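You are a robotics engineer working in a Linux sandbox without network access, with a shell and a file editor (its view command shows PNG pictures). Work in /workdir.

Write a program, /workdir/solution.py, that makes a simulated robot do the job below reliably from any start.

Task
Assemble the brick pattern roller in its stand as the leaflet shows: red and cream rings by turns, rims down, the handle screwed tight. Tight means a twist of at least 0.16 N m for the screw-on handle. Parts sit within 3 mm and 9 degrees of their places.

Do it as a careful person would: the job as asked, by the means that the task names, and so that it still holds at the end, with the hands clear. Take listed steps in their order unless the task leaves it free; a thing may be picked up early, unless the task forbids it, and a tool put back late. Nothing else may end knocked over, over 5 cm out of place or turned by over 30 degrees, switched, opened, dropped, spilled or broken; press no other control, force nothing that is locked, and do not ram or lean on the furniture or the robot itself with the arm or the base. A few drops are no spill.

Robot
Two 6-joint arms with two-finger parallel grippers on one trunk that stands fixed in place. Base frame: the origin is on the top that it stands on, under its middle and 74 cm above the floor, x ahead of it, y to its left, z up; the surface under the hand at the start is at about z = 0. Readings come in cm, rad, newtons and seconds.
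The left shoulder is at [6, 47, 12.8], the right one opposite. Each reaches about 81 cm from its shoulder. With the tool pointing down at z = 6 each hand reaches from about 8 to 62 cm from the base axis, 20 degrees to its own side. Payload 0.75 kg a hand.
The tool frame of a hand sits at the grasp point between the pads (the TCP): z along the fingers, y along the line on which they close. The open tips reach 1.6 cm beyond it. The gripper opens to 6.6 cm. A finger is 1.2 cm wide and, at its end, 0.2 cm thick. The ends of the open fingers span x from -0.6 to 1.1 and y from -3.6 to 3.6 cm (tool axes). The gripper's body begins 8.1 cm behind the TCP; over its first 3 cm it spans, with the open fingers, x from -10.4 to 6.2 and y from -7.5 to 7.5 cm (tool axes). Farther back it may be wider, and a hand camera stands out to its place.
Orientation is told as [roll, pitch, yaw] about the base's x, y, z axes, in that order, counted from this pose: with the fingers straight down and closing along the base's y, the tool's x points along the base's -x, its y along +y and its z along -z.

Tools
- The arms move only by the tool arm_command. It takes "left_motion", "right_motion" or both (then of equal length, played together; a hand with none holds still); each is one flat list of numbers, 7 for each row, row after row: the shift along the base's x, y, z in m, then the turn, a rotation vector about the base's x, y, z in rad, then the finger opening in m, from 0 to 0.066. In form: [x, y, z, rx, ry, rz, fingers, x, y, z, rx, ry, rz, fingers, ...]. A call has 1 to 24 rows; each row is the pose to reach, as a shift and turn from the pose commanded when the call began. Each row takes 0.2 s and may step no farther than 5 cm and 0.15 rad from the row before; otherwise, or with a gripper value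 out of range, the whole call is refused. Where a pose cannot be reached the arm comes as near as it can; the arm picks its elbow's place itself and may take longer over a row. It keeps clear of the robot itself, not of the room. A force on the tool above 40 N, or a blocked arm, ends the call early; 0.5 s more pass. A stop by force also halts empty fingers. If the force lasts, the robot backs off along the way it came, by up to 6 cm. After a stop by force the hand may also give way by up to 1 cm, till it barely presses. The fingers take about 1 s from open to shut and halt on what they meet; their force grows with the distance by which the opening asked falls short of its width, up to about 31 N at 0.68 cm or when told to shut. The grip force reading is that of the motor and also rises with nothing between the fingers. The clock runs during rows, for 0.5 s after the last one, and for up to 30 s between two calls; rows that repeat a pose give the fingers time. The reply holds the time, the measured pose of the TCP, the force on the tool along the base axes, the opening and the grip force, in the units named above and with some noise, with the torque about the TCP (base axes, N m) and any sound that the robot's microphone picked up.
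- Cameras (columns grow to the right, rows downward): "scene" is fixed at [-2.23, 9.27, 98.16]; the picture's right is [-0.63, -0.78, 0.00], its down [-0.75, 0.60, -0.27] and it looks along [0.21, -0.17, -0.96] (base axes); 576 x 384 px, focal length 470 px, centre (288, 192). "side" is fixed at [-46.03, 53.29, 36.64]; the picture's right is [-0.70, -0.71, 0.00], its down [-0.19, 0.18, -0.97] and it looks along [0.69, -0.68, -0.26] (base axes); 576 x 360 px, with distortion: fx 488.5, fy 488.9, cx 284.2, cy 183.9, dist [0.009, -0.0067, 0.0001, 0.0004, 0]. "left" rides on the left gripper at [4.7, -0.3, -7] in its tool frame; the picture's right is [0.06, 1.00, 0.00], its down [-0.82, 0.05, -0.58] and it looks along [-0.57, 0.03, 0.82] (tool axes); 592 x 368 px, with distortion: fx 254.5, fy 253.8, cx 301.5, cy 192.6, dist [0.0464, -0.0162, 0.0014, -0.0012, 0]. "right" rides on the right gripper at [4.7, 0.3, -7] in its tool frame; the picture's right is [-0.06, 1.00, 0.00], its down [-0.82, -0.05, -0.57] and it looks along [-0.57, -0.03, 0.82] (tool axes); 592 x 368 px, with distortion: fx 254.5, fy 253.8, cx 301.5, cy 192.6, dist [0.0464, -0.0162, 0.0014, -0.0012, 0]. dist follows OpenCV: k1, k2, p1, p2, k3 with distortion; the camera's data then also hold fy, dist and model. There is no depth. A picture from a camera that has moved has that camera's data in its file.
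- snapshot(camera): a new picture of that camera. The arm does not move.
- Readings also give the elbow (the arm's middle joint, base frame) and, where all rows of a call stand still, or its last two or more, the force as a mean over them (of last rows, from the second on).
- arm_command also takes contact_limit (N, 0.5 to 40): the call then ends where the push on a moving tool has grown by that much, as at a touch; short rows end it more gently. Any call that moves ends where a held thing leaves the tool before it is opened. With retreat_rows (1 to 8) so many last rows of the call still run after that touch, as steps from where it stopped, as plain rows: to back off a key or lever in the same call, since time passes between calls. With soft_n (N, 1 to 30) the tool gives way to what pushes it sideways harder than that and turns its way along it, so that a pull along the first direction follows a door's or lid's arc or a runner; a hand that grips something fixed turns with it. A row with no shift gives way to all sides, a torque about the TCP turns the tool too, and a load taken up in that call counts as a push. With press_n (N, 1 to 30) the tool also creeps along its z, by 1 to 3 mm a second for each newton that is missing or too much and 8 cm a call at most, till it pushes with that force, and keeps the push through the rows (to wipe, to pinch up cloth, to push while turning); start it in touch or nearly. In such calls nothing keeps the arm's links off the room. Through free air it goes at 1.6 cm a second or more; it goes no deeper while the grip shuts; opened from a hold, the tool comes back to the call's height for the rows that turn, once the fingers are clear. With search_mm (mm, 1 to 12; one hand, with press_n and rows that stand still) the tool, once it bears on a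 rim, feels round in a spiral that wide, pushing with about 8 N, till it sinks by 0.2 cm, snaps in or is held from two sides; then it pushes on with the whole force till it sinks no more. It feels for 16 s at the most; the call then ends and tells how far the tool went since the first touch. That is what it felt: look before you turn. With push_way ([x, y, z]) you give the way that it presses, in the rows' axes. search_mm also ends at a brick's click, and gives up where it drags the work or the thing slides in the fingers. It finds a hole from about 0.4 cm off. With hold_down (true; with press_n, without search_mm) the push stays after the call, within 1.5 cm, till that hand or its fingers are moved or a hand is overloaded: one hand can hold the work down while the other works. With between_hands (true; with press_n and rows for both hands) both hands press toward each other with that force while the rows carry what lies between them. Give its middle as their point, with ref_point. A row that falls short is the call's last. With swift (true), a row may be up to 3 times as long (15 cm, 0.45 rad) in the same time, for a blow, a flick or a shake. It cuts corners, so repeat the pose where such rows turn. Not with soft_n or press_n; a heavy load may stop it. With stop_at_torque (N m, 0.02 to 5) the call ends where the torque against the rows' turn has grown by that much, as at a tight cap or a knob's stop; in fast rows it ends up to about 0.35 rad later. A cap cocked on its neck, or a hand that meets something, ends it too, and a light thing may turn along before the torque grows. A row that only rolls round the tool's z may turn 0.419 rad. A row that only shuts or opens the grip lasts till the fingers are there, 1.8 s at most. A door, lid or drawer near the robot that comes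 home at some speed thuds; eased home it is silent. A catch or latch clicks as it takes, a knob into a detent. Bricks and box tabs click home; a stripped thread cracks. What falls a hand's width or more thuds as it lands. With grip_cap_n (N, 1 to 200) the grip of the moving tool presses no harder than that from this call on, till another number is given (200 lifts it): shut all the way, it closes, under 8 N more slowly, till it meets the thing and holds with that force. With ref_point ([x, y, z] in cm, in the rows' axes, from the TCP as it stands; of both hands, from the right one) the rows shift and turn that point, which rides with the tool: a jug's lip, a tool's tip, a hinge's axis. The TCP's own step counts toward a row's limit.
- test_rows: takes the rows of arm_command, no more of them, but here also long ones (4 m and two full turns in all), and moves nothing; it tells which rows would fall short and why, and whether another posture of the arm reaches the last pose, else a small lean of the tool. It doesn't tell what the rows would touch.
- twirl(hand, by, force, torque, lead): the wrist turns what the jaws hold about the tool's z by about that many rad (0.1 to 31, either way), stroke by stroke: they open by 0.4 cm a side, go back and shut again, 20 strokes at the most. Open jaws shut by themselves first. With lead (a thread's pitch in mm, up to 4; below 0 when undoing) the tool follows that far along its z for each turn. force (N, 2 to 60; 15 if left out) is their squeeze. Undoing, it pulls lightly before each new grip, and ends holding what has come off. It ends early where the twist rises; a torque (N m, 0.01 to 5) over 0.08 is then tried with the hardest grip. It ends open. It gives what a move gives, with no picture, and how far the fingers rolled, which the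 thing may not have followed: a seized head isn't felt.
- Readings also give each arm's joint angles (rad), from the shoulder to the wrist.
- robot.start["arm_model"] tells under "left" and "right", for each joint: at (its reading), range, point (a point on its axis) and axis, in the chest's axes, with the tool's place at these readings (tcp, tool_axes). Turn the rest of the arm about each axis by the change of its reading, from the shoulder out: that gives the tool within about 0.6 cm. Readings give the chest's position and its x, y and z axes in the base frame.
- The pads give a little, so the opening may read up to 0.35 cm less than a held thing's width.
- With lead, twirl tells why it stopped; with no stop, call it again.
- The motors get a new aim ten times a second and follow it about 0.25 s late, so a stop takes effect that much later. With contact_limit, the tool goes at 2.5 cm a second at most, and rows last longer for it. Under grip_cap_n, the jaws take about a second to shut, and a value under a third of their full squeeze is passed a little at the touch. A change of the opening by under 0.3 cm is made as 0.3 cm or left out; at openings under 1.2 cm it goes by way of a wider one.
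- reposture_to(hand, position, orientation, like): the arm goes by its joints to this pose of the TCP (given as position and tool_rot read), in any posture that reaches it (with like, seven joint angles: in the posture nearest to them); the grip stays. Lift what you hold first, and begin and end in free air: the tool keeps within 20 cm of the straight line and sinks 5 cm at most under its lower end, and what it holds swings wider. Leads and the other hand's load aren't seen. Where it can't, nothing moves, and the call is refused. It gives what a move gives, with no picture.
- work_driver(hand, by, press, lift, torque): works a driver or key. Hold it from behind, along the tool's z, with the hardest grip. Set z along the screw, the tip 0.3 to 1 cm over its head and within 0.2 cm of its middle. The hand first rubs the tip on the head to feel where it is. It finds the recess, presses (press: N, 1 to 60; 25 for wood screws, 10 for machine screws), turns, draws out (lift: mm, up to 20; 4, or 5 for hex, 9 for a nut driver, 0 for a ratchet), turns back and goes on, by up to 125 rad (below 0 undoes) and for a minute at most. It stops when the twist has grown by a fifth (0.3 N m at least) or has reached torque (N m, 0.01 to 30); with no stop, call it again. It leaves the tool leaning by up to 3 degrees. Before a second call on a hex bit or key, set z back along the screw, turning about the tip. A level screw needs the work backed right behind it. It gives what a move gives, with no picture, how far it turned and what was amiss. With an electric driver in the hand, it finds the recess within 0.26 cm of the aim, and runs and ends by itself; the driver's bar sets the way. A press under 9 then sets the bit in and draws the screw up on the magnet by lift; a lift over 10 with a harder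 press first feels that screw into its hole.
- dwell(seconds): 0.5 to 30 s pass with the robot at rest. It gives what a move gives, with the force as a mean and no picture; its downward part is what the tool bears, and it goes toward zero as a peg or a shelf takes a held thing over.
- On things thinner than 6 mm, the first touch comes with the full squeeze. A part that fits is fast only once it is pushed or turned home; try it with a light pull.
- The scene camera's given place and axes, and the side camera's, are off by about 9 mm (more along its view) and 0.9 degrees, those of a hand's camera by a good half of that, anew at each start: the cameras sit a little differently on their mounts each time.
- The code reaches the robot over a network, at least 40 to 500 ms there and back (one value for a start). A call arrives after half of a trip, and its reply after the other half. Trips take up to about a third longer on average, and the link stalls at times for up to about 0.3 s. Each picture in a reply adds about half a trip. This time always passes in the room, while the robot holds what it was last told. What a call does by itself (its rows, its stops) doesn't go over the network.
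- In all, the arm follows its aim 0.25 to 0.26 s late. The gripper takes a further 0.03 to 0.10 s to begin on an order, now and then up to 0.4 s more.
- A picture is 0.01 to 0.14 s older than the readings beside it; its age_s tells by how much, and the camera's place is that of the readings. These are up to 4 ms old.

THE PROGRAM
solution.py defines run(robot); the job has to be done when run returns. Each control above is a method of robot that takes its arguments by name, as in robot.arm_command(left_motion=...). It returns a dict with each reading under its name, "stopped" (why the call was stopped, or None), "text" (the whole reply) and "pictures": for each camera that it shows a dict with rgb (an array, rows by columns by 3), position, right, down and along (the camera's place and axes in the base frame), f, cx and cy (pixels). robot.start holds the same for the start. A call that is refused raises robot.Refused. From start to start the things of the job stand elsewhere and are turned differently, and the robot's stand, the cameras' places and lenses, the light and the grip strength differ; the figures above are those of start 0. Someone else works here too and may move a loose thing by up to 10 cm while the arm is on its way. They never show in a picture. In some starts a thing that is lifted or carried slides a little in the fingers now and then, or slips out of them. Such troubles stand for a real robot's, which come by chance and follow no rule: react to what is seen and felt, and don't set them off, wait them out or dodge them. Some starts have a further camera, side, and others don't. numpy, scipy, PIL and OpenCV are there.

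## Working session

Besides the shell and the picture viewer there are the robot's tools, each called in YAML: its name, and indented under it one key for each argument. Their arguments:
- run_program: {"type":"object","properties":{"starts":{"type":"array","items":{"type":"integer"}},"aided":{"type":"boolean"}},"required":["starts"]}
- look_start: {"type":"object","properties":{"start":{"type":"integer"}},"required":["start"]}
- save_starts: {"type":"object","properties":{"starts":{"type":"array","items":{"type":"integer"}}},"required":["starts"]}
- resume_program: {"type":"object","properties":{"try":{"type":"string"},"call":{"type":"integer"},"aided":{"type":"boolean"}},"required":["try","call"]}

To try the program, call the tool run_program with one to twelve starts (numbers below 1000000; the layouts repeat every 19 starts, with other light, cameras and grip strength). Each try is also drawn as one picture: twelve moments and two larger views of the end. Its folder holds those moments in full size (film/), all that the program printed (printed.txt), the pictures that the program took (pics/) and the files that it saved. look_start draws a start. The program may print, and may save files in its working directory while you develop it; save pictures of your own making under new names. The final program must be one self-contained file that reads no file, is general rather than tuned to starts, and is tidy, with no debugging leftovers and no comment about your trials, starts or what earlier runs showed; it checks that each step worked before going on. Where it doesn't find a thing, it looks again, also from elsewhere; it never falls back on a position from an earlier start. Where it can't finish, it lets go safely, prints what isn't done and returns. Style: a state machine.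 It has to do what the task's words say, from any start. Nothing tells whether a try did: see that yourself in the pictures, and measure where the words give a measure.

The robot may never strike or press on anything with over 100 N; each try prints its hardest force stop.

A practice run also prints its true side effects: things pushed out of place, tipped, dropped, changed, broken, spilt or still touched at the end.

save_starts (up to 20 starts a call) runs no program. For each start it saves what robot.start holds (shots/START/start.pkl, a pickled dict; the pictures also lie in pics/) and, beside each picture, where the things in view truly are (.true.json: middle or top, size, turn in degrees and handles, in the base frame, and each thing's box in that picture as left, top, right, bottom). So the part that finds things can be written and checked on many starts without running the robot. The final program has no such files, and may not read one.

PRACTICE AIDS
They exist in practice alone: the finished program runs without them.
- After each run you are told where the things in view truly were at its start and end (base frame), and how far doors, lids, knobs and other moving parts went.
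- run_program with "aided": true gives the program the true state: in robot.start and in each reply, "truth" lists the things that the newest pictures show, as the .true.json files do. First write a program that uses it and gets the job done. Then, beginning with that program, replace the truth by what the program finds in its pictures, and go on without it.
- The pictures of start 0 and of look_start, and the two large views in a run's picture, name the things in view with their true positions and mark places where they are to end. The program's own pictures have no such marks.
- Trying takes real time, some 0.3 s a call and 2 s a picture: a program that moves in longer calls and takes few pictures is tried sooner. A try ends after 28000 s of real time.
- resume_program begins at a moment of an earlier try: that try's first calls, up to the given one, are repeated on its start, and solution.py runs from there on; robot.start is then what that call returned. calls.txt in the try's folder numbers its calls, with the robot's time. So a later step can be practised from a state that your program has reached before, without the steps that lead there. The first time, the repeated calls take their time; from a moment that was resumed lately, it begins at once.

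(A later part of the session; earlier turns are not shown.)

```bash
cd /workdir && cat src/vision.py src/kinematics.py src/arm.py
```

```text
from shapes import *

WOOD, RED, CREAM, GREEN, BLACK, STEEL, WHITE = range(7)
CHANCE = np.random.default_rng(0)


def ramp(value, low, high):
    return np.clip((value - low) / (high - low), 0, 1)


class Picture:
    """A camera picture with its pose in the base frame and a map of how well each pixel suits each colour."""

    def __init__(self, data):
        rgb = data["rgb"].astype(np.float32)
        self.rgb = data["rgb"]  # DEV
        self.size = np.array(rgb.shape[1::-1])
        self.focal, self.centre = np.array([data["f"], data.get("fy", data["f"])]), np.array([data["cx"], data["cy"]])
        self.distortion = data.get("dist", np.zeros(5))
        self.pose = frame(data["position"], axes_from(data["along"], data["right"]))
        self.tone = cv2.GaussianBlur((rgb / 255) ** 0.7, (0, 0), 0.7)
        self.grain = max(0.003, np.median(np.linalg.norm(self.tone[:, 2:] - self.tone[:, :-2], axis=2)) * 0.6)
        self.free = np.pad(np.ones(np.array(rgb.shape[:2]) - 8, np.uint8), 4)
        red, green, blue = np.moveaxis(np.log(cv2.GaussianBlur(rgb, (0, 0), 0.9) + 6), 2, 0)
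        redness, warmth = red - green, red - blue
        light = np.maximum(red, green) - np.percentile(green, 85)
        self.colours = np.stack([
            ramp(warmth, 0.4, 0.55) * ramp(redness, 0.9, 0.7) * ramp(redness, 0.0, 0.1),
            ramp(redness, 0.6, 0.9),
            ramp(light, -0.8, -0.4) * ramp(warmth, 0.65, 0.5) * ramp(warmth, 0.0, 0.1),
            ramp(green - blue, 0.08, 0.17) * ramp(redness, 0.12, 0.03) * ramp(light, -0.25, -0.55),
            ramp(light, -0.7, -1.1) * ramp(np.abs(warmth), 0.55, 0.35) * ramp(2 * green - red - blue, 0.4, 0.25),
            ramp(np.abs(warmth), 0.6, 0.4) * ramp(light, -2.0, -1.6),
            ramp(light, -0.8, -0.4) * ramp(np.abs(warmth), 0.4, 0.25) * ramp(redness, -0.1, -0.03)], -1)

    def project(self, points):
        """Pixels of points given in the camera's frame."""
        depth = np.maximum(points[..., 2], 1e-3)
        x, y = np.clip(points[..., 0] / depth, -1.7, 1.7), np.clip(points[..., 1] / depth, -1.7, 1.7)
        k1, k2, p1, p2, k3 = self.distortion
        r = x * x + y * y
        gain = 1 + r * (k1 + r * (k2 + r * k3)) + 2 * (p1 * y + p2 * x)
        return np.stack([x * gain + p2 * r, y * gain + p1 * r], -1) * self.focal + self.centre

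    def index(self, pixels):
        column, row = np.moveaxis(np.clip(pixels + 0.5, 0, self.size - 1).astype(int), -1, 0)
        return row, column

    def block(self, points, margin):
        """Leave out the pixels behind the hull of some points of the base frame."""
        hull = cv2.convexHull(self.project(carry(inv(self.pose), points)).round().astype(np.int32))
        cv2.fillConvexPoly(self.free, hull, 0)
        cv2.polylines(self.free, [hull], True, 0, 2 * margin + 1)

    def nearest_edges(self, pixels, normals, reach):
        """How far along each normal the likeliest edge lies (px), and how clear it is (0 to 1)."""
        offsets = np.arange(-reach - 1, reach + 1.01, 0.5)
        line = pixels[:, None] + offsets[None, :, None] * normals[:, None]
        beside = (normals[:, ::-1] * (-1, 1))[:, None]
        profile = sum(cv2.remap(self.tone, (line + k * beside).astype(np.float32), None, cv2.INTER_LINEAR,
                                borderMode=cv2.BORDER_REPLICATE) for k in (-1, 0, 1)) / 3
        slope = np.linalg.norm(profile[:, 2:] - profile[:, :-2], axis=2)
        inner, offsets = slope[:, 1:-1], offsets[2:-2]
        peaks = (inner >= slope[:, :-2]) & (inner > slope[:, 2:])
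        merit = peaks * inner / (inner + 4 * self.grain) * np.exp(-0.5 * (offsets / (0.6 * reach)) ** 2)
        best, rows = merit.argmax(1), np.arange(len(pixels))
        before, top, after = (slope[rows, best + k] for k in range(3))
        shift = 0.25 * (before - after) / np.minimum(before - 2 * top + after, -1e-9)
        clear = (merit[rows, best] > 0) * top ** 2 / (top ** 2 + (3 * self.grain) ** 2)
        return offsets[best] + np.clip(shift, -0.25, 0.25), clear


class Pattern:
    """A rough outline for searching: spots where a colour on the inside meets something else on the outside.

    A row holds a point, the outline's direction there, how far the outline bulges out from the point, how
    deep the colour goes in, and the colour.
    """

    def __init__(self, *rows):
        self.rows = np.vstack(rows)

    def placed(self, pose):
        return np.hstack([carry(pose, self.rows[:, :3]), self.rows[:, 3:6] @ pose[:3, :3].T, self.rows[:, 6:]])

    def score(self, pictures, poses, gap):
        """How well (0 to 1) the pictures show the pattern at each pose, sampled gap cm to both sides of it."""
        bulge, depth, colour = self.rows[:, 6:7], self.rows[:, 7:8], self.rows[:, 8].astype(int)
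        total, count = np.zeros(len(poses)), np.zeros(len(poses))
        for picture in pictures:
            for start in range(0, len(poses), 2000):
                part = slice(start, start + 2000)
                local = inv(picture.pose) @ poses[part]
                turn = np.swapaxes(local[:, :3, :3], 1, 2)
                points = self.rows[:, :3] @ turn + local[:, None, :3, 3]
                outward = np.cross(points, self.rows[:, 3:6] @ turn)
                outward /= np.linalg.norm(outward, axis=2, keepdims=True)
                inside = picture.index(picture.project(points + outward * (bulge - np.minimum(gap, depth))))
                outside = picture.index(picture.project(points + outward * (bulge + gap)))
                seen = picture.free[inside] & picture.free[outside]
                contrast = ((picture.tone[inside] - picture.tone[outside]) ** 2).sum(2)
                total[part] += (seen * picture.colours[inside + (colour,)] * contrast / (contrast + 0.012)).sum(1)
                count[part] += seen.sum(1)
        return total / (count + 0.2 * len(self.rows))

    def polish(self, pictures, pose, spread, gaps, tries=300):
        """The best pose near a guess, by drawing ever closer round the best of many tries; with its score."""
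        middle, scatter = np.zeros(6), np.diag(np.square(spread))
        for gap in gaps:
            steps = CHANCE.multivariate_normal(middle, scatter, tries)
            scores = self.score(pictures, nudge(pose, steps), gap)
            best = steps[np.argsort(-scores)[:max(12, tries // 25)]]
            middle, scatter = best.mean(0), np.cov(best.T) + 0.1 * scatter
        pose = nudge(pose, middle)
        return pose, self.score(pictures, pose[None], gaps[-1])[0]


def loop_rows(radius, z, bulge, depth, colour, count, way=1):
    angle = np.linspace(0, 2 * np.pi, count, endpoint=False)
    return [(radius * c, radius * s, z, -way * s, way * c, 0, bulge, depth, colour)
            for c, s in zip(np.cos(angle), np.sin(angle))]


def line_rows(a, b, bulge, depth, colour, count):
    a, b = np.array(a, float), np.array(b, float)
    return [(*(a + (b - a) * (k + 0.5) / count), *unit(b - a), bulge, depth, colour) for k in range(count)]


def rod_rows(z0, z1, half, colour, count):
    return sum((line_rows((0, 0, a), (0, 0, b), half, 0.8 * half, colour, count) for a, b in ((z0, z1), (z1, z0))), [])


def plate_rows(half_x, half_y, z, bulge, depth, colour, count):
    corners = [(half_x, -half_y, z), (half_x, half_y, z), (-half_x, half_y, z), (-half_x, -half_y, z)]
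    return sum((line_rows(corners[k - 1], corners[k], bulge, depth, colour, count) for k in range(4)), [])


def edge_terms(picture, shape, pose, reach, others):
    """For a shape's visible edges: how a step of its pose moves them (px), how far off they are, how clear
    they are and how much they count."""
    local = inv(picture.pose) @ pose
    points, tangents, weights = shape.outline(inv(local)[:3, 3])
    near = carry(local, points)
    pixels = picture.project(near)
    seen = (picture.free[picture.index(pixels)] > 0) & (near[:, 2] > 2)
    for other, place in others:
        seen &= ~other.hides(carry(inv(place) @ pose, points), (inv(place) @ picture.pose)[:3, 3], 0.08)
    if not seen.any():
        return np.zeros((0, 9))
    points, tangents, weights, near, pixels = (a[seen] for a in (points, tangents, weights, near, pixels))
    slopes = np.stack([picture.project(near + 1e-3 * axis) - pixels for axis in local[:3, :3].T], -1) / 1e-3
    along = (slopes @ tangents[..., None])[..., 0]
    length = np.linalg.norm(along, axis=1) + 1e-9
    normals = along[:, ::-1] * (1, -1) / length[:, None]
    offsets, clear = picture.nearest_edges(pixels, normals, reach)
    pull = (normals[:, None] @ slopes)[:, 0]
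    picture.drawn = pixels  # DEV
    return np.column_stack([pull, np.cross(points, pull), offsets, clear,
                            weights * np.minimum(1, length * shape.spacing / 3)])


def fit(pictures, shape, guess, spread, others=(), reaches=(6, 4, 3, 2, 2)):
    """Pull a shape's edges onto those in the pictures, from a guess that is good to about spread (cm, rad).

    Gives the pose, the share of its edges that the pictures bear out, and its information matrix.
    """
    pose, prior = guess, np.diag(1 / np.square(spread))
    for reach in reaches:
        terms = np.vstack([edge_terms(picture, shape, pose, reach, others) for picture in pictures])
        pull, offsets, clear, weights = terms[:, :6], terms[:, 6], terms[:, 7], terms[:, 8]
        step, back = np.zeros(6), step_between(pose, guess)
        for _ in range(4):
            trust = weights * clear / (1 + (3 * (offsets - pull @ step) / reach) ** 2)
            information = pull.T @ (pull * trust[:, None]) + prior
            step = np.linalg.solve(information, pull.T @ (trust * offsets) + prior @ back)
        pose = nudge(pose, step)
    borne = weights * clear * np.exp(-0.5 * ((offsets - pull @ step) / 0.8) ** 2)
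    return pose, borne.sum() / (weights.sum() + 3), information
from geom import *

JOINTS = [0, 1, 3, 4, 5, 6]


class Chain:
    """An arm's waist, shoulder, elbow and three wrist joints. Works on one posture or on many at once."""

    def __init__(self, model, chest):
        points, tcp = np.array(model["point"])[JOINTS], np.array(model["tcp"])
        axes, at = np.array(model["axis"])[JOINTS], np.array(model["at"])[JOINTS]
        self.limits = np.array(model["range"])[JOINTS] + (0.08, -0.08)
        self.sense = np.sign(axes[0, 2])
        self.shoulder = points[1] + chest
        self.upper = (points[2] - points[1]) @ about_z(self.sense * at[0]) @ about_y(at[1])
        self.fore, self.hand = np.linalg.norm(points[4] - points[2]), np.linalg.norm(tcp - points[4])

    def links(self, q):
        """The elbow, the wrist and the tool's pose."""
        waist = about_z(self.sense * q[..., 0])
        elbow = self.shoulder + waist @ about_y(q[..., 1]) @ self.upper
        fore = waist @ about_y(q[..., 1] + q[..., 2])
        wrist = elbow + self.fore * fore[..., 2]
        axes = fore @ about_z(self.sense * q[..., 3]) @ about_y(q[..., 4]) @ about_z(self.sense * q[..., 5])
        return elbow, wrist, frame(wrist + self.hand * axes[..., 2], axes)

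    def tool(self, q):
        return self.links(q)[2]

    def solve(self, pose):
        """The two postures (wrist bent either way) that reach a pose, and the room left in the arm's reach."""
        to_wrist = pose[..., :3, 3] - self.hand * pose[..., :3, 2] - self.shoulder
        heading = np.arctan2(to_wrist[..., 1], to_wrist[..., 0])
        distance, upper = np.linalg.norm(to_wrist, axis=-1), np.linalg.norm(self.upper)
        bend = np.arccos(np.clip((distance ** 2 - upper ** 2 - self.fore ** 2) / (2 * upper * self.fore), -1, 1))
        lean = np.arccos(to_wrist[..., 2] / distance) - np.arctan2(self.fore * np.sin(bend),
                                                                    upper + self.fore * np.cos(bend))
        crank = np.arctan2(self.upper[0], self.upper[2])
        rest = np.swapaxes(about_z(heading) @ about_y(lean + bend), -1, -2) @ pose[..., :3, :3]
        postures = []
        for way in (1, -1):
            first = np.arctan2(way * rest[..., 1, 2], way * rest[..., 0, 2])
            last = np.arctan2(way * rest[..., 2, 1], -way * rest[..., 2, 0])
            pitch = way * np.arccos(np.clip(rest[..., 2, 2], -1, 1))
            postures.append(np.stack([self.sense * heading, lean - crank, bend + crank,
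                                      self.sense * first, pitch, self.sense * last], -1))
        return np.array(postures), upper + self.fore - distance

    def posture(self, pose, like):
        """The posture for one pose that is nearest to another."""
        postures = like + wrap(self.solve(pose)[0] - like)
        return postures[np.abs(postures - like).sum(1).argmin()]

    def slack(self, q):
        """How far (rad) the posture is from the nearest end of a joint's usable range."""
        return np.minimum(q - self.limits[:, 0], self.limits[:, 1] - q).min(-1)
from kinds import *
from kinematics import *

OPEN = 6.6
TIP = np.array([0.5, 0.0, 1.6])                              # middle of the fingertips in the tool's frame
JOINT_LAG = np.array([1.5, 9.5, 8.5, 2.0, 3.0, 2.0]) * 1e-3  # how far each joint trails its aim (rad)


class Link:
    """The robot and its newest readings."""

    def __init__(self, robot):
        self.robot, self.readings = robot, robot.start

    def call(self, control, **arguments):
        self.readings = getattr(self.robot, control)(**arguments)
        return self.readings["stopped"] is None and "out of reach" not in self.readings["text"]

    def picture(self, camera):
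        data = self.robot.snapshot(camera=camera)
        self.shot = data  # DEV
        return Picture(data["pictures"][camera])


class Fingers:
    """The two fingers at one opening, in the tool's frame."""

    spacing = 0.2
    EDGES = [((1.125, 1.526, -3.1), (0.486, 0.22, 0), 16), ((0.486, 0, 0), (-0.486, 0, 0), 8),
             ((-0.486, 0, 0), (-2.136, 0.457, -4.6), 16)]
    BULK = [(0.49, 0, 0), (0.49, 0.22, 0), (-0.49, 0, 0), (-0.49, 0.22, 0), (1.13, 1.55, -3.1), (-2.14, 0.46, -4.6),
            (1.4, 3.2, -5.2), (1.4, 2.3, -5.2), (-3.0, 0.7, -7.0), (-0.7, 4.0, -7.0)]

    def __init__(self, opening):
        self.sides = [lambda p, s=s: (np.array(p) + (0, opening / 2, 0)) * (1, s, 1) + TIP for s in (1, -1)]
        self.pattern = Pattern(*[line_rows(*[side(p) for p in (a, b)[::way]], 0, 0.15, BLACK, count)
                                 for side, way in zip(self.sides, (1, -1)) for a, b, count in self.EDGES])

    def outline(self, eye):
        rows = self.pattern.rows
        return rows[:, :3], rows[:, 3:6], np.ones(len(rows))

    def hulls(self):
        return [side(self.BULK) for side in self.sides]


def hand_spheres(opening):
    """Spheres (x, y, z, radius) round the gripper and its camera, in the tool's frame."""
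    half = opening / 2
    finger = [(0.15, half + 0.12, 1.45, 0.2), (0.85, half + 0.12, 1.45, 0.2), (0.4, half + 0.3, 0.4, 0.8),
              (0.2, half + 0.7, -1.3, 1.5), (0.0, half + 1.2, -3.8, 2.3), (0.0, half + 1.4, -6.5, 2.5)]
    body = [(0, y, -10, 3.0) for y in (-5.3, -2, 2, 5.3)] + [(4.6, 0, -9.2, 3.3), (-5, 0, -11, 3.2), (-8.2, 0, -11, 3.5),
                                                           (0, 0, -14.5, 4.2), (0, 0, -20, 4.2)]
    return np.array(finger + [(x, -y, z, r) for x, y, z, r in finger] + body)


class Arm:
    """One arm with its camera. Postures and poses are true ones: the readings plus the calibrated offsets."""

    def __init__(self, link, side):
        self.link, self.side, start = link, side, link.readings
        self.chain = Chain(start["arm_model"][side], np.array(start["chest position"]))
        read = frame(start[side + "_position"], Rotation.from_euler("xyz", start[side + "_tool_rot"]).as_matrix() @ DOWNWARD)
        self.mount = inv(read) @ Picture(start["pictures"][side]).pose
        self.offsets, self.opening, self.load, self.hold = np.zeros(6), OPEN, None, None
        self.aim, self.bias, self.lag = self.reading, np.zeros(6), np.zeros(6)

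    @property
    def reading(self):
        return np.array(self.link.readings[self.side + "_joint angles"])[JOINTS]

    @property
    def posture(self):
        return self.reading + self.offsets

    @property
    def tool(self):
        return self.chain.tool(self.posture)

    @property
    def width(self):
        return self.link.readings[self.side + "_gripper_width"]

    @property
    def twist(self):
        """The torque on the tool about its own axis (N m)."""
        return float(self.chain.tool(self.reading)[:3, 2] @ self.link.readings[self.side + "_moment"])

    def spheres(self, postures, opening):
        """Middles and radii of spheres round the hand and the forearm, in the base frame."""
        elbow, wrist, tool = self.chain.links(postures)
        hand = hand_spheres(opening)
        forearm = [(wrist + share * (elbow - wrist))[..., None, :] for share in (0.2, 0.4, 0.7)]
        return np.concatenate([carry(tool, hand[:, :3])] + forearm, -2), np.r_[hand[:, 3], 4.0, 4.0, 4.0]

    def picture(self, hide_fingers=True):
        picture = self.link.picture(self.side)
        picture.pose = self.tool @ self.mount
        for hull in Fingers(self.width).hulls() if hide_fingers else ():
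            picture.block(carry(self.tool, hull), 3)
        return picture

    def follow(self, postures, stride=3.0, free=True, **options):
        """Go through the postures, at most stride cm a row, leading each joint by its lag. False if stopped.

        After a free move, what is left of the error goes into the bias for the next moves.
        """
        aims, here = [], self.posture
        for goal in postures:
            change = goal - here
            self.lag = np.where(np.abs(change) > 0.002, JOINT_LAG * np.sign(change), self.lag)
            line = self.chain.tool(here + np.linspace(0, 1, 9)[:, None] * change)
            steps = step_between(line[:-1], line[1:])
            count = int(8 * max(norm(steps[:, :3]).max(), 30 * norm(steps[:, 3:]).max()) / stride) + 1
            aims += [here + change * (k + 1) / count - self.offsets + self.lag + self.bias for k in range(count)]
            here = goal
        lead = step_between(self.chain.tool(self.aim), self.chain.tool(aims[0]))
        aims[:1] = np.linspace(self.aim, aims[0], int(max(norm(lead[:3]) / 4, norm(lead[3:]) / 0.12)) + 2)[1:]
        for first in range(0, len(aims), 24):
            if not self.send(aims[first:first + 24], **options):
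                return False
        log('    miss', self.side, np.round(1000 * (self.posture - here)), 'bias', np.round(1000 * self.bias))  # DEV
        if free:
            self.bias += np.clip(0.6 * (here - self.posture), -0.015, 0.015)
        return True

    def rows(self, aims):
        origin, poses = self.chain.tool(self.aim), self.chain.tool(np.array(aims))
        rows = np.column_stack([(poses[:, :3, 3] - origin[:3, 3]) / 100, rotvec(poses[:, :3, :3] @ origin[:3, :3].T),
                                np.full(len(poses), self.opening / 100)])
        return {self.side + "_motion": rows.ravel().tolist()}

    def send(self, aims, **options):
        done = self.link.call("arm_command", **self.rows(aims), **options)
        self.aim = aims[-1] if done else self.reading + self.bias
        return done

    def find_waist_limit(self):
        """Ask how far the waist may turn toward the trunk before the robot counts it as meeting itself."""
        turns = np.linspace(1.15, 1.61, 24)
        text = self.link.robot.test_rows(**self.rows([np.r_[turn, self.aim[1:]] for turn in turns]))["text"]
        short = re.search(r"fall short: row (\d+)", text)
        self.chain.limits[0, 1] = (turns[max(0, int(short.group(1)) - 2)] if short else turns[-1]) - 0.02
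        log('waist limit', self.chain.limits[0, 1], text[:200])  # DEV

    def swing(self, posture):
        """Go by the joints, for paths on which the wrist passes through straight."""
        aim = posture - self.offsets
        pose = self.chain.tool(aim)
        done = self.link.call("reposture_to", hand=self.side, position=pose[:3, 3].tolist(), like=np.insert(aim, 2, 0).tolist(),
                              orientation=Rotation.from_matrix(pose[:3, :3] @ DOWNWARD).as_euler("xyz").tolist())
        self.aim, self.bias = aim if done else self.reading, np.zeros(6)
        return done

    def line(self, goal, start=None):
        """Postures along the straight line to a pose of the tool."""
        postures = [self.posture if start is None else start]
        pose = self.chain.tool(postures[0])
        step = step_between(pose, goal)
        count = int(max(norm(step[:3]) / 1.5, norm(step[3:]) / 0.1)) + 1
        for k in range(count):
            postures.append(self.chain.posture(nudge(pose, step * (k + 1) / count), postures[-1]))
        return postures[1:]

    def slide(self, goal, **options):
        return self.follow(self.line(goal), **options)

    def settle(self, goal, tolerance=0.12, tries=5):
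        """Bring the fingertips to a pose in free air, correcting until they are within the tolerance (cm)."""
        for _ in range(tries):
            if not self.slide(goal):
                return False
            miss = step_between(self.tool, goal)
            if norm(miss[:3]) < tolerance and norm(miss[3:]) < 0.015:
                break
        log('settle', self.side, _ + 1, miss)  # DEV
        return norm(miss[:3]) < 4 * tolerance

    def grip(self, opening):
        """Open or shut the fingers and wait until they are at rest."""
        self.opening = opening
        for _ in range(4):
            before = self.width
            self.send([self.aim])
            if abs(self.width - opening) < 0.1 or (_ and abs(self.width - before) < 0.04):
                break
```

```bash
cd /workdir && cat src/world.py src/survey.py src/job.py devtail.py
```

```text
from arm import *

MAST = Shape([(ROUND, [(0, 0), (5.5, 0), (5.5, 60), (0, 60)])], 5)
SHOULDER_BASE = Shape([(ROUND, [(0, 0), (10.5, 0), (10.5, 2), (8, 2), (8, 17), (0, 17)])], 5)
WALL_BEHIND_LEAFLET = 20.0


class Thing:
    def __init__(self, kind, pose):
        self.kind, self.pose, self.shape = kind, pose, kind.shape


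def peaks(poses, scores, count, distance):
    """The best few poses that lie a distance apart from each other."""
    scores, found = scores.copy(), []
    while len(found) < count and len(scores) and scores.max() > 0.1:
        found.append(poses[scores.argmax()])
        scores[apart(poses, found[-1]) < distance] = 0
    return found


def places(region, step, heights, yaws):
    """Upright poses all over a region (x from, x to, y from, y to)."""
    return upright(*combinations(np.arange(*region[:2], step), np.arange(*region[2:], step), heights, yaws))


class World:
    """What is known of the things on the table, and how much room they leave for the arms."""

    def __init__(self, arms):
        self.arms, self.things = arms, []

    def all(self, *kinds):
        return [thing for thing in self.things if thing.kind in kinds]

    def one(self, kind):
        return next(iter(self.all(kind)), None)

    def screens(self, but):
        """The shapes and poses of the other things near one, which may hide it."""
        return [(t.shape, t.pose) for t in self.things
                if t is not but and t.kind is not BOARD and apart(t.pose, but.pose) < 14 + t.kind.radius]

    def ground(self, points):
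        """Height of the flat surface (table, board or the stand's plate) under points."""
        height = np.zeros(points.shape[:-1])
        for thing in self.all(BOARD, STAND):
            top = thing.shape.solids[0][3] + 0.02
            local = carry(inv(thing.pose), points.reshape(-1, 3)) * (1, 1, 0) + (0, 0, top / 2)
            height[(thing.shape.distance(local) < 0).reshape(height.shape)] = top
        return height

    def distance(self, points, ignore=()):
        """How far points are from the table, the wall, the robot's fixed parts and the things."""
        flat = points.reshape(-1, 3)
        result = flat[:, 2].copy()
        solids = [(t.shape, t.pose) for t in self.things if t not in ignore] + [(MAST, np.eye(4))]
        solids += [(SHOULDER_BASE, frame(arm.chain.shoulder * (1, 1, 0))) for arm in self.arms]
        for shape, pose in solids:
            local = carry(inv(pose), flat)
            near = np.all((local > shape.low - 7) & (local < shape.high + 7), axis=1)
            result[near] = np.minimum(result[near], shape.distance(local[near]))
        for leaflet in self.all(LEAFLET):
            depth = carry(LEAFLET_ON_TABLE @ inv(leaflet.pose), flat)[:, 0]
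            result = np.minimum(result, WALL_BEHIND_LEAFLET - depth)
        return result.reshape(points.shape[:-1])

    def gaps(self, arm, postures, opening, ignore=(), other=None, floor=0.0):
        """The room round each of an arm's spheres. other: postures of the other arm, if not its present one."""
        middles, radii = arm.spheres(postures, opening)
        room = np.minimum(self.distance(middles, ignore + (arm.load,)), middles[..., 2] - floor)
        elbow = arm.chain.links(postures)[0]
        for share in (0.3, 0.55):
            upper = arm.chain.shoulder + share * (elbow - arm.chain.shoulder)
            room[..., :-3] = np.minimum(room, norm(middles - upper[..., None, :]) - 6)[..., :-3]
        mate = self.mate(arm)
        for posture in [mate.posture] if other is None else other:
            for middle, radius in zip(*mate.spheres(posture, OPEN)):
                if radius > 0.5:
                    room = np.minimum(room, norm(middles - middle) - radius - 1.5)
        return room - radii

    def mate(self, arm):
        return self.arms[1 - self.arms.index(arm)]

    def rate(self, arm, poses, opening, **surroundings):
        """For tool poses: both postures that reach each, and what speaks against them (inf: won't do)."""
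        postures, reach = arm.chain.solve(poses)
        slack, bend = arm.chain.slack(postures - arm.offsets), np.abs(postures[..., 4])
        able = (slack > 0) & (reach > 0.7) & (bend > 0.2)
        cost = np.where(able, ramp(slack, 0.15, 0) + 2 * ramp(reach, 3, 0.7) + 2 * ramp(bend, 0.6, 0.2)
                        + 0.3 * np.abs(postures[..., 3]) + 0.1 * np.abs(postures[..., 5]), np.inf)
        if able.any():
            gaps = self.gaps(arm, postures[able], opening, **surroundings)
            cost[able] += np.where(gaps.min(-1) > 0, (ramp(gaps, 1.5, 0) ** 2).sum(-1), np.inf)
        return postures, cost

    def viewpoint(self, arm, target, wish, **surroundings):
        """A posture in which the arm's camera looks at a point, near to a wish for the hand's lean sideways,
        lean forward, roll (rad) and distance (cm). None if there is none."""
        change = np.array(combinations((-0.5, -0.25, 0, 0.25, 0.5), (-0.4, -0.2, 0, 0.2, 0.4, 0.6),
                                       (-1.0, -0.5, 0, 0.5, 1.0), (-3, 0, 4, 8, 14)))
        side, lean, roll, distance = change + np.array(wish)[:, None]
        heading = np.arctan2(*(target - arm.chain.shoulder)[1::-1])
        axes = about_z(heading) @ about(0, side) @ about_y(-lean) @ about_z(roll) @ DOWNWARD
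        sight = arm.mount[:3, 3] + distance[:, None] * (arm.mount[:3, :3] @ unit((0, -0.22, 1)))
        postures, cost = self.rate(arm, frame(target - (axes @ sight[..., None])[..., 0], axes), OPEN, **surroundings)
        cost = cost[0] + ((change.T / (0.25, 0.25, 0.5, 5)) ** 2).sum(1)
        return postures[0, cost.argmin()] if np.isfinite(cost.min()) else None

    def travel(self, arm, goal, floor=0.0):
        """Take the arm, with what it holds, to a posture by the lowest way that is clear."""
        start, best = arm.posture, None
        for height in (0, 8, 12, 16, 20, 25, 30, 36):
            ends = []
            for end in (start, goal):
                tool = arm.chain.tool(end)
                ends.append([end] + (arm.line(raised(tool, height - tool[2, 3]), end) if height > tool[2, 3] + 1 else []))
            over = np.linspace(ends[0][-1], ends[1][-1], 30)
            path = np.vstack([ends[0], over, ends[1][::-1]])
            room = self.room(arm, path, floor)
            margin = (room - np.minimum(2.5, np.minimum(room[0], room[-1]) - 0.2)).min()
            margin = min(margin, 10 * (arm.chain.slack(path - arm.offsets).min() + 0.02), 0)
            if best is None or margin > best[0] + 0.05:
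                best = margin, ends, over, room.min()
            if margin == 0:
                break
        margin, (up, down), over, least = best
        log('travel', arm.side, 'height', height, 'margin %.2f least %.2f' % (margin, least), goal)  # DEV
        if margin < 0 and least < -0.3:
            return False
        if np.abs(over[:, 4]).min() > 0.18:
            return arm.follow(up[1:] + down[::-1])
        return arm.follow(up[1:]) and arm.swing(down[-1]) and arm.follow(down[-2::-1] if down[1:] else [])

    def room(self, arm, postures, floor):
        """The room round each sphere of an arm and of its load."""
        room = self.gaps(arm, postures, arm.width, floor=floor)
        if arm.load is None:
            return room
        kind = arm.load.kind
        core = np.outer(np.linspace(0, kind.height, 8), UP)
        return np.hstack([room, self.distance(carry(arm.chain.tool(postures) @ arm.hold, core), (arm.load,)) - kind.radius])
from world import *

WORK_AREA = (2, 56, -46, 46)
PARKED = np.array([0.25, -0.75, 2.0, 0.0, 1.5, 0.25])
LOOKING_FLOOR = 16.5
FLAT = (1.0, 1.0, 0.3, 0.02, 0.02, 0.15)


class Calibration:
    """Finds the arms' joint offsets and camera mounts from pictures of the fingers, the boards and the stand."""

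    def __init__(self, world):
        self.arms, self.marks, self.sightings = world.arms, world.all(BOARD, STAND), []
        self.mounts, self.places = [arm.mount for arm in self.arms], np.array([t.pose for t in self.marks])
        arm_spread = [0.03, 0.015, 0.015, 0.07, 0.04, 0.07, 0.5, 0.5, 0.7, 0.012, 0.012, 0.012]
        self.spread = np.array(2 * arm_spread + len(self.marks) * [3, 3, 0.15, 0.002, 0.002, 0.1])
        self.values = np.zeros(len(self.spread))

    def note(self, arm, mark, seen, information, play):
        """Keep the pose of a mark (-1: the fingers) as the camera saw it; play is the camera's own (cm, rad)."""
        to_mark = adjoint(inv(seen))
        scatter = np.linalg.inv(information) + to_mark @ np.diag(np.repeat(play, 3) ** 2) @ to_mark.T
        self.sightings.append((self.arms.index(arm), arm.reading, mark, seen, np.linalg.cholesky(np.linalg.inv(scatter)).T))

    def add_view(self, arm):
        """Take a picture and learn from it. Gives the picture if the marks were found in it."""
        picture, fingers = arm.picture(hide_fingers=False), Fingers(arm.width)
        fresh = not any(s[0] == self.arms.index(arm) and s[2] < 0 for s in self.sightings)
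        tool = arm.tool
        if fresh:
            tool = fingers.pattern.polish([picture], tool, (0.5, 0.5, 0.8, 0.003, 0.003, 0.003),
                                          (0.5, 0.4, 0.3, 0.2, 0.15, 0.12), 800)[0]
        tool, support, information = fit([picture], fingers, tool, (0.3, 0.3, 0.3, 0.03, 0.03, 0.03))
        if support < 0.6:
            return None
        self.note(arm, -1, inv(picture.pose) @ tool, information, (0.02, 0.003))
        for hull in fingers.hulls():
            picture.block(carry(tool, hull), 3)
        picture.pose = arm.tool @ inv(tool) @ picture.pose
        align(picture, self.marks, (1.2, 1.2, 1.0, 0.05, 0.05, 0.06))
        found = 0
        for index, mark in enumerate(self.marks):
            pose, support, information = fit([picture], mark.shape, mark.pose, (1, 1, 1, 0.04, 0.04, 0.04), reaches=(8, 6, 4, 3, 2, 2))
            log('  mark', arm.side, index, 'sup %.2f' % support, step_between(mark.pose, pose))  # DEV
            if support > 0.4:
                found += 1
                self.note(arm, index, inv(picture.pose) @ pose, information, (0.08, 0.004))
        self.solve()
        return picture if found else None

    def solve(self):
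        sides, readings, marks, seen, weights = (np.array(column) for column in zip(*self.sightings))

        def misfits(values):
            tools, mounts = np.zeros_like(seen), np.zeros_like(seen)
            for k, arm in enumerate(self.arms):
                own = values[12 * k:12 * k + 12]
                tools[sides == k] = arm.chain.tool(readings[sides == k] + own[:6])
                mounts[sides == k] = nudge(self.mounts[k], own[6:])
            poses = np.where((marks < 0)[:, None, None], tools, nudge(self.places, values[24:].reshape(-1, 6))[marks])
            errors = (weights @ step_between(seen, inv(tools @ mounts) @ poses)[..., None])[..., 0]
            size = (errors ** 2).sum(1, keepdims=True) / 16 + 1e-9
            return np.r_[(errors * np.sqrt(np.log1p(size) / size)).ravel(), values / self.spread]

        result = least_squares(misfits, self.values, x_scale=self.spread, ftol=1e-4, max_nfev=30)
        self.values = result.x
        self.errors = norm(result.fun[:-len(self.values)].reshape(-1, 6))  # DEV
        for k, arm in enumerate(self.arms):
            arm.offsets, arm.mount = self.values[12 * k:12 * k + 6], nudge(self.mounts[k], self.values[12 * k + 6:12 * k + 12])
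        for mark, pose in zip(self.marks, nudge(self.places, self.values[24:].reshape(-1, 6))):
            mark.pose = pose


def align(picture, marks, spread):
    """Correct a picture's pose so that the marks lie where it shows them."""
    pattern = Pattern(*[mark.kind.pattern.placed(inv(picture.pose) @ mark.pose) for mark in marks])
    tries = [pattern.polish([picture], picture.pose, spread, (2.5, 2, 1.5, 1.1, 0.8, 0.6, 0.4, 0.3), 500) for _ in range(2)]
    moved = max(tries, key=lambda found: found[1])[0]
    picture.pose = picture.pose @ inv(moved) @ picture.pose


class Survey:
    """Finds the things in pictures."""

    def __init__(self, world):
        self.world = world

    def search(self, pictures, kind, poses, gap, count, spread, others=()):
        """The likeliest poses of a kind among many, refined, as (merit, pose), best first."""
        found = []
        for pose in peaks(poses, kind.pattern.score(pictures, poses, gap), count, max(2.5, 0.5 * kind.radius)):
            pose, score = kind.pattern.polish(pictures, pose, spread, gap * np.array([1, 0.7, 0.5, 0.4]), 150)
            found.append((score, pose))
        return sorted(found, key=lambda item: -item[0])

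    def furniture(self, pictures):
        """Find both boards and the stand, and the leaflet. False if one is missing."""
        things = []
        for kind, count, step, yaws in ((BOARD, 2, 2.0, np.arange(18) * 0.175), (STAND, 1, 1.5, np.arange(6) * 0.262)):
            found = []
            for score, pose in self.search(pictures, kind, places(WORK_AREA, step, [0], yaws), 0.8 * step, 5,
                                           (1, 1, 0, 0, 0, 0.1)):
                pose, support, _ = fit(pictures, kind.shape, pose, (1, 1, 0.01, 0.001, 0.001, 0.1))
                found.append((score + support, pose))
            log(kind.name, [(round(m, 2), p[:2, 3]) for m, p in found])  # DEV
            for merit, pose in sorted(found, key=lambda item: -item[0]):
                if count and merit > 0.6 and all(apart(pose, t.pose) > 15 for t in things):
                    things.append(Thing(kind, pose))
                    count -= 1
            if count:
                return False
        self.world.things = things
        return self.leaflet(pictures)

    def leaflet(self, pictures):
        beyond = max(t.pose[0, 3] for t in self.world.all(BOARD)) + 8
        poses = places((beyond, beyond + 30, -35, 35), 1.0, [0], np.arange(-5, 6) * 0.05) @ LEAFLET_ON_TABLE
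        found = []
        for score, pose in self.search(pictures, LEAFLET, poses, 1.1, 4, (0.7, 0.5, 0.3, 0.01, 0.02, 0.01)):
            pose, support, _ = fit(pictures, LEAFLET.shape, pose, (1, 0.5, 0.5, 0.02, 0.03, 0.02))
            found.append((score + support + LEAFLET.pattern.score(pictures, pose[None], 3.0)[0], pose))
        log('leaflet', [(round(m, 2), p[:3, 3]) for m, p in found])  # DEV
        if found:
            self.world.things = [t for t in self.world.things if t.kind is not LEAFLET]
            self.world.things.append(Thing(LEAFLET, max(found, key=lambda item: item[0])[1]))
        return bool(found)

    def holder(self, pictures):
        """Find the block that is fixed on one of the boards."""
        poses = [board.pose @ upright(0, 0, 0, turn) @ HOLDER_ON_BOARD for board in self.world.all(BOARD) for turn in (0, np.pi)]
        fits = [fit(pictures, HOLDER.shape, pose, (0.2, 0.2, 0.1, 0.005, 0.005, 0.02)) for pose in poses]
        log('holder', [round(f[1], 2) for f in fits])  # DEV
        self.world.things = [t for t in self.world.things if t.kind is not HOLDER]
        self.world.things.append(Thing(HOLDER, max(fits, key=lambda found: found[1])[0]))

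    def resting(self, kind, region):
        """The poses in which a loose part may be at rest in a region."""
        spots = places(region, 0.8, [0], [0])
        spots[:, 2, 3] = self.world.ground(spots[:, :3, 3])
        if kind in WASHERS:
            return spots
        lying = [(1.6, QUARTER + 0.09, heading) for heading in np.arange(32) * np.pi / 16]
        leaning = [(2.5, tilt, heading) for tilt in (0.55, 0.7, 0.85, 1.0) for heading in np.arange(-3, 4) * 0.15]
        ways = [np.eye(4)] + [frame((0, 0, z), about_z(heading) @ about_y(tilt)) @ frame((0, 0, -2.5))
                              for z, tilt, heading in lying + (leaning if kind is AXLE else [])]
        return np.vstack([spots @ way for way in ways])

    def refine(self, pictures, kind, pose, spread, others=()):
        """Fit a part whose turn about its axis is not known yet. Gives its pose and the support for it."""
        pose = fit(pictures, kind.shape, pose, spread, others)[0]
        turned = [fit(pictures, kind.shape, pose @ upright(0, 0, 0, turn), (0.1, 0.1, 0.1, 0.02, 0.02, 0.2), others, (3, 2, 2))
                  for turn in np.arange(-3, 3) * QUARTER / 6]
        return fit(pictures, kind.shape, max(turned, key=lambda found: found[1])[0], spread, others, (3, 2, 2))[:2]

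    def parts(self, pictures, kind, count, region=WORK_AREA):
        """Up to count parts of a kind that lie in a region."""
        poses = self.resting(kind, region)
        inner = carry(poses, [(0, 0, 2.5) if kind not in WASHERS else (1.5, 0, kind.height)])[:, 0]
        shown = [(p.free[at] * p.colours[at + (int(kind.pattern.rows[0, 8]),)], p.free[at])
                 for p in pictures for at in [p.index(p.project(carry(inv(p.pose), inner)))]]
        suits, seen = np.sum(shown, 0)
        found = []
        for score, pose in self.search(pictures, kind, poses[suits > 0.35 * seen], 0.7, count + 3, (0.4, 0.4, 0.4, 0.08, 0.08, 0)):
            screens = [(t.shape, t.pose) for t in self.world.all(HOLDER, STAND)]
            pose, support = self.refine(pictures, kind, pose, (0.4, 0.4, 0.4, 0.12, 0.12, 0.2), screens)
            found.append((kind.pattern.score(pictures, pose[None], 0.4)[0] + support, pose, support))
        log(kind.name, [(round(m, 2), round(s, 2), p[:3, 3], round(np.degrees(tilt_of(p)))) for m, p, s in found])  # DEV
        things = []
        for merit, pose, _ in sorted(found, key=lambda item: -item[0]):
            if len(things) < count and merit > 0.7 and all(apart(pose, t.pose) > 3 for t in things):
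                things.append(Thing(kind, pose))
        return things
from survey import *

STEPS = [AXLE, DISC] + 3 * [RED_RING, CREAM_RING] + [DISC, HANDLE]

# Where a hand looks for the calibration: the share of the way from its board to the stand, cm farther ahead,
# and the hand's lean sideways, lean forward, roll and distance.
CALIBRATION_VIEWS = [(0.2, 0, (0, 0, 0, 30)), (0.2, 0, (0.35, -0.2, 0.9, 27)), (0.0, 12, (0, -0.1, 0, 30)),
                     (0.5, 0, (-0.35, 0.1, -0.9, 29)), (0.9, 0, (0, 0.4, 0, 30)), (0.9, 0, (0.3, 0, -0.7, 27)),
                     (0.6, 0, (-0.3, -0.2, 0.6, 27))]


class Job:
    def __init__(self, robot):
        self.link = Link(robot)
        self.arms = [Arm(self.link, "left"), Arm(self.link, "right")]
        self.world = World(self.arms)
        self.survey = Survey(self.world)

    def park(self, arm):
        return self.world.travel(arm, PARKED, LOOKING_FLOOR)

    def get_bearings(self):
        for arm in self.arms:
            arm.follow(arm.line(raised(arm.tool, 4))) and arm.swing(PARKED)
            arm.find_waist_limit()
        scene = self.link.picture("scene")
        if not self.survey.furniture([scene]):
            return None
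        calibration, pictures = Calibration(self.world), []
        for arm in self.arms:
            board = min(self.world.all(BOARD), key=lambda t: norm(t.pose[:3, 3] - arm.chain.shoulder))
            for share, ahead, wish in CALIBRATION_VIEWS:
                target = (1 - share) * board.pose[:3, 3] + share * self.world.one(STAND).pose[:3, 3] + (ahead, 0, 0)
                posture = self.world.viewpoint(arm, target, wish, floor=LOOKING_FLOOR)
                if posture is not None and self.world.travel(arm, posture, LOOKING_FLOOR):
                    pictures.append((arm, arm.reading, calibration.add_view(arm)))
            self.park(arm)
        for arm, reading, picture in pictures:
            if picture:
                picture.pose = arm.chain.tool(reading + arm.offsets) @ arm.mount
        log('calibration', calibration.errors, calibration.values)  # DEV
        align(scene, calibration.marks, (1, 1, 1, 0.015, 0.015, 0.015))
        pictures = [picture for _, _, picture in pictures if picture]
        dump('survey', dict(pictures=pictures, scene=scene, things=[(t.kind.name, t.pose) for t in self.world.things], sightings=calibration.sightings, start=self.link.robot.start))  # DEV
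        self.survey.leaflet(pictures + [scene])
        self.survey.holder(pictures)
        for kind in dict.fromkeys(STEPS):
            self.world.things += self.survey.parts(pictures, kind, STEPS.count(kind))
        compare(self)  # DEV


def run(robot):
    Job(robot).get_bearings()

# ---------------------------------------------------------------- development tail
import pickle as _pk, time as _time, traceback as _tb, copy as _copy
np.set_printoptions(precision=3, suppress=True, linewidth=220, legacy='1.25')
_log = open('log.txt', 'w'); _job = [None]; _t0 = _time.time(); _n = [0]
def log(*a):
    j = _job[0]
    print('%.0f' % (j.link.readings['t'] if j else 0), *[str(x).replace('array', '').replace('\n', '') for x in a], file=_log, flush=True)
def _slim(o):
    if isinstance(o, Picture): return dict(PIC=1, rgb=o.rgb, pose=o.pose, free=np.packbits(o.free), f=o.focal[0], fy=o.focal[1], cx=o.centre[0], cy=o.centre[1], dist=o.distortion)
    if isinstance(o, dict): return {k: _slim(v) for k, v in o.items()}
    if isinstance(o, (list, tuple)): return [_slim(v) for v in o]
    return o
def dump(name, obj): _pk.dump(_slim(obj), open(name + '.pkl', 'wb'))
def truth_of(job):
    return getattr(job.link, 'truth', {})
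def compare(job, things=None):
    for t in things or job.world.things:
        key = {'red ring': 'red pattern', 'cream ring': 'cream pattern', 'axle': 'roller axle'}.get(t.kind.name, t.kind.name)
        c = carry(t.pose, [(0, 0, t.kind.height / 2)])[0]
        m = [x for x in job.link.shot.get('truth') or [] if key in x['name']] + [x for x in job.link.seen if key in x['name']]
        if m:
            x = min(m, key=lambda x: norm(x['centre'] - c))
            log('  truth', t.kind.name, c, 'err', np.round(c - x['centre'], 2), 'yaw err %.1f' % np.degrees(wrap(yaw_of(t.pose) - np.radians(x['yaw']), QUARTER)), 'tilt %.1f/%s' % (np.degrees(tilt_of(t.pose)), x['tilt']))
def show(tag, picture, *items):
    im = cv2.resize(((picture.rgb / 255) ** 0.75 * 255).astype(np.uint8), None, fx=2, fy=2, interpolation=cv2.INTER_CUBIC)
    for shape, pose, *others in items:
        picture.drawn = np.zeros((0, 2)); edge_terms(picture, shape, pose, 2, others[0] if others else ())
        for u, v in picture.drawn: cv2.circle(im, (int(2 * u + 1), int(2 * v + 1)), 1, (0, 255, 255), -1)
    _n[0] += 1; cv2.imwrite('o%03d_%s.jpg' % (_n[0], tag.replace(' ', '_')), im[..., ::-1]); log('  pic', _n[0], tag)
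_init = Job.__init__
def _init2(self, robot):
    _init(self, robot); _job[0] = self; self.link.seen = list(robot.start.get('truth') or [])
Job.__init__ = _init2
_run = run
def run(robot):
    try: _run(robot)
    except Exception: print('CRASH', _tb.format_exc()[-500:]); log(_tb.format_exc().replace('\n', ' | '))
    finally: log('real time %.0f cpu %.0f' % (_time.time() - _t0, _time.process_time()))
_call = Link.call
def _call2(self, control, **k):
    r = _call(self, control, **k)
    extra = [l for l in self.readings['text'].split('\n') if l.strip() and not l.startswith(('t:', 'left_', 'right_', 'chest', 'left joints allow', 'right joints allow'))]
    if extra: log('  TEXT', control, ' / '.join(extra)[:600])
    return r
Link.call = _call2
```

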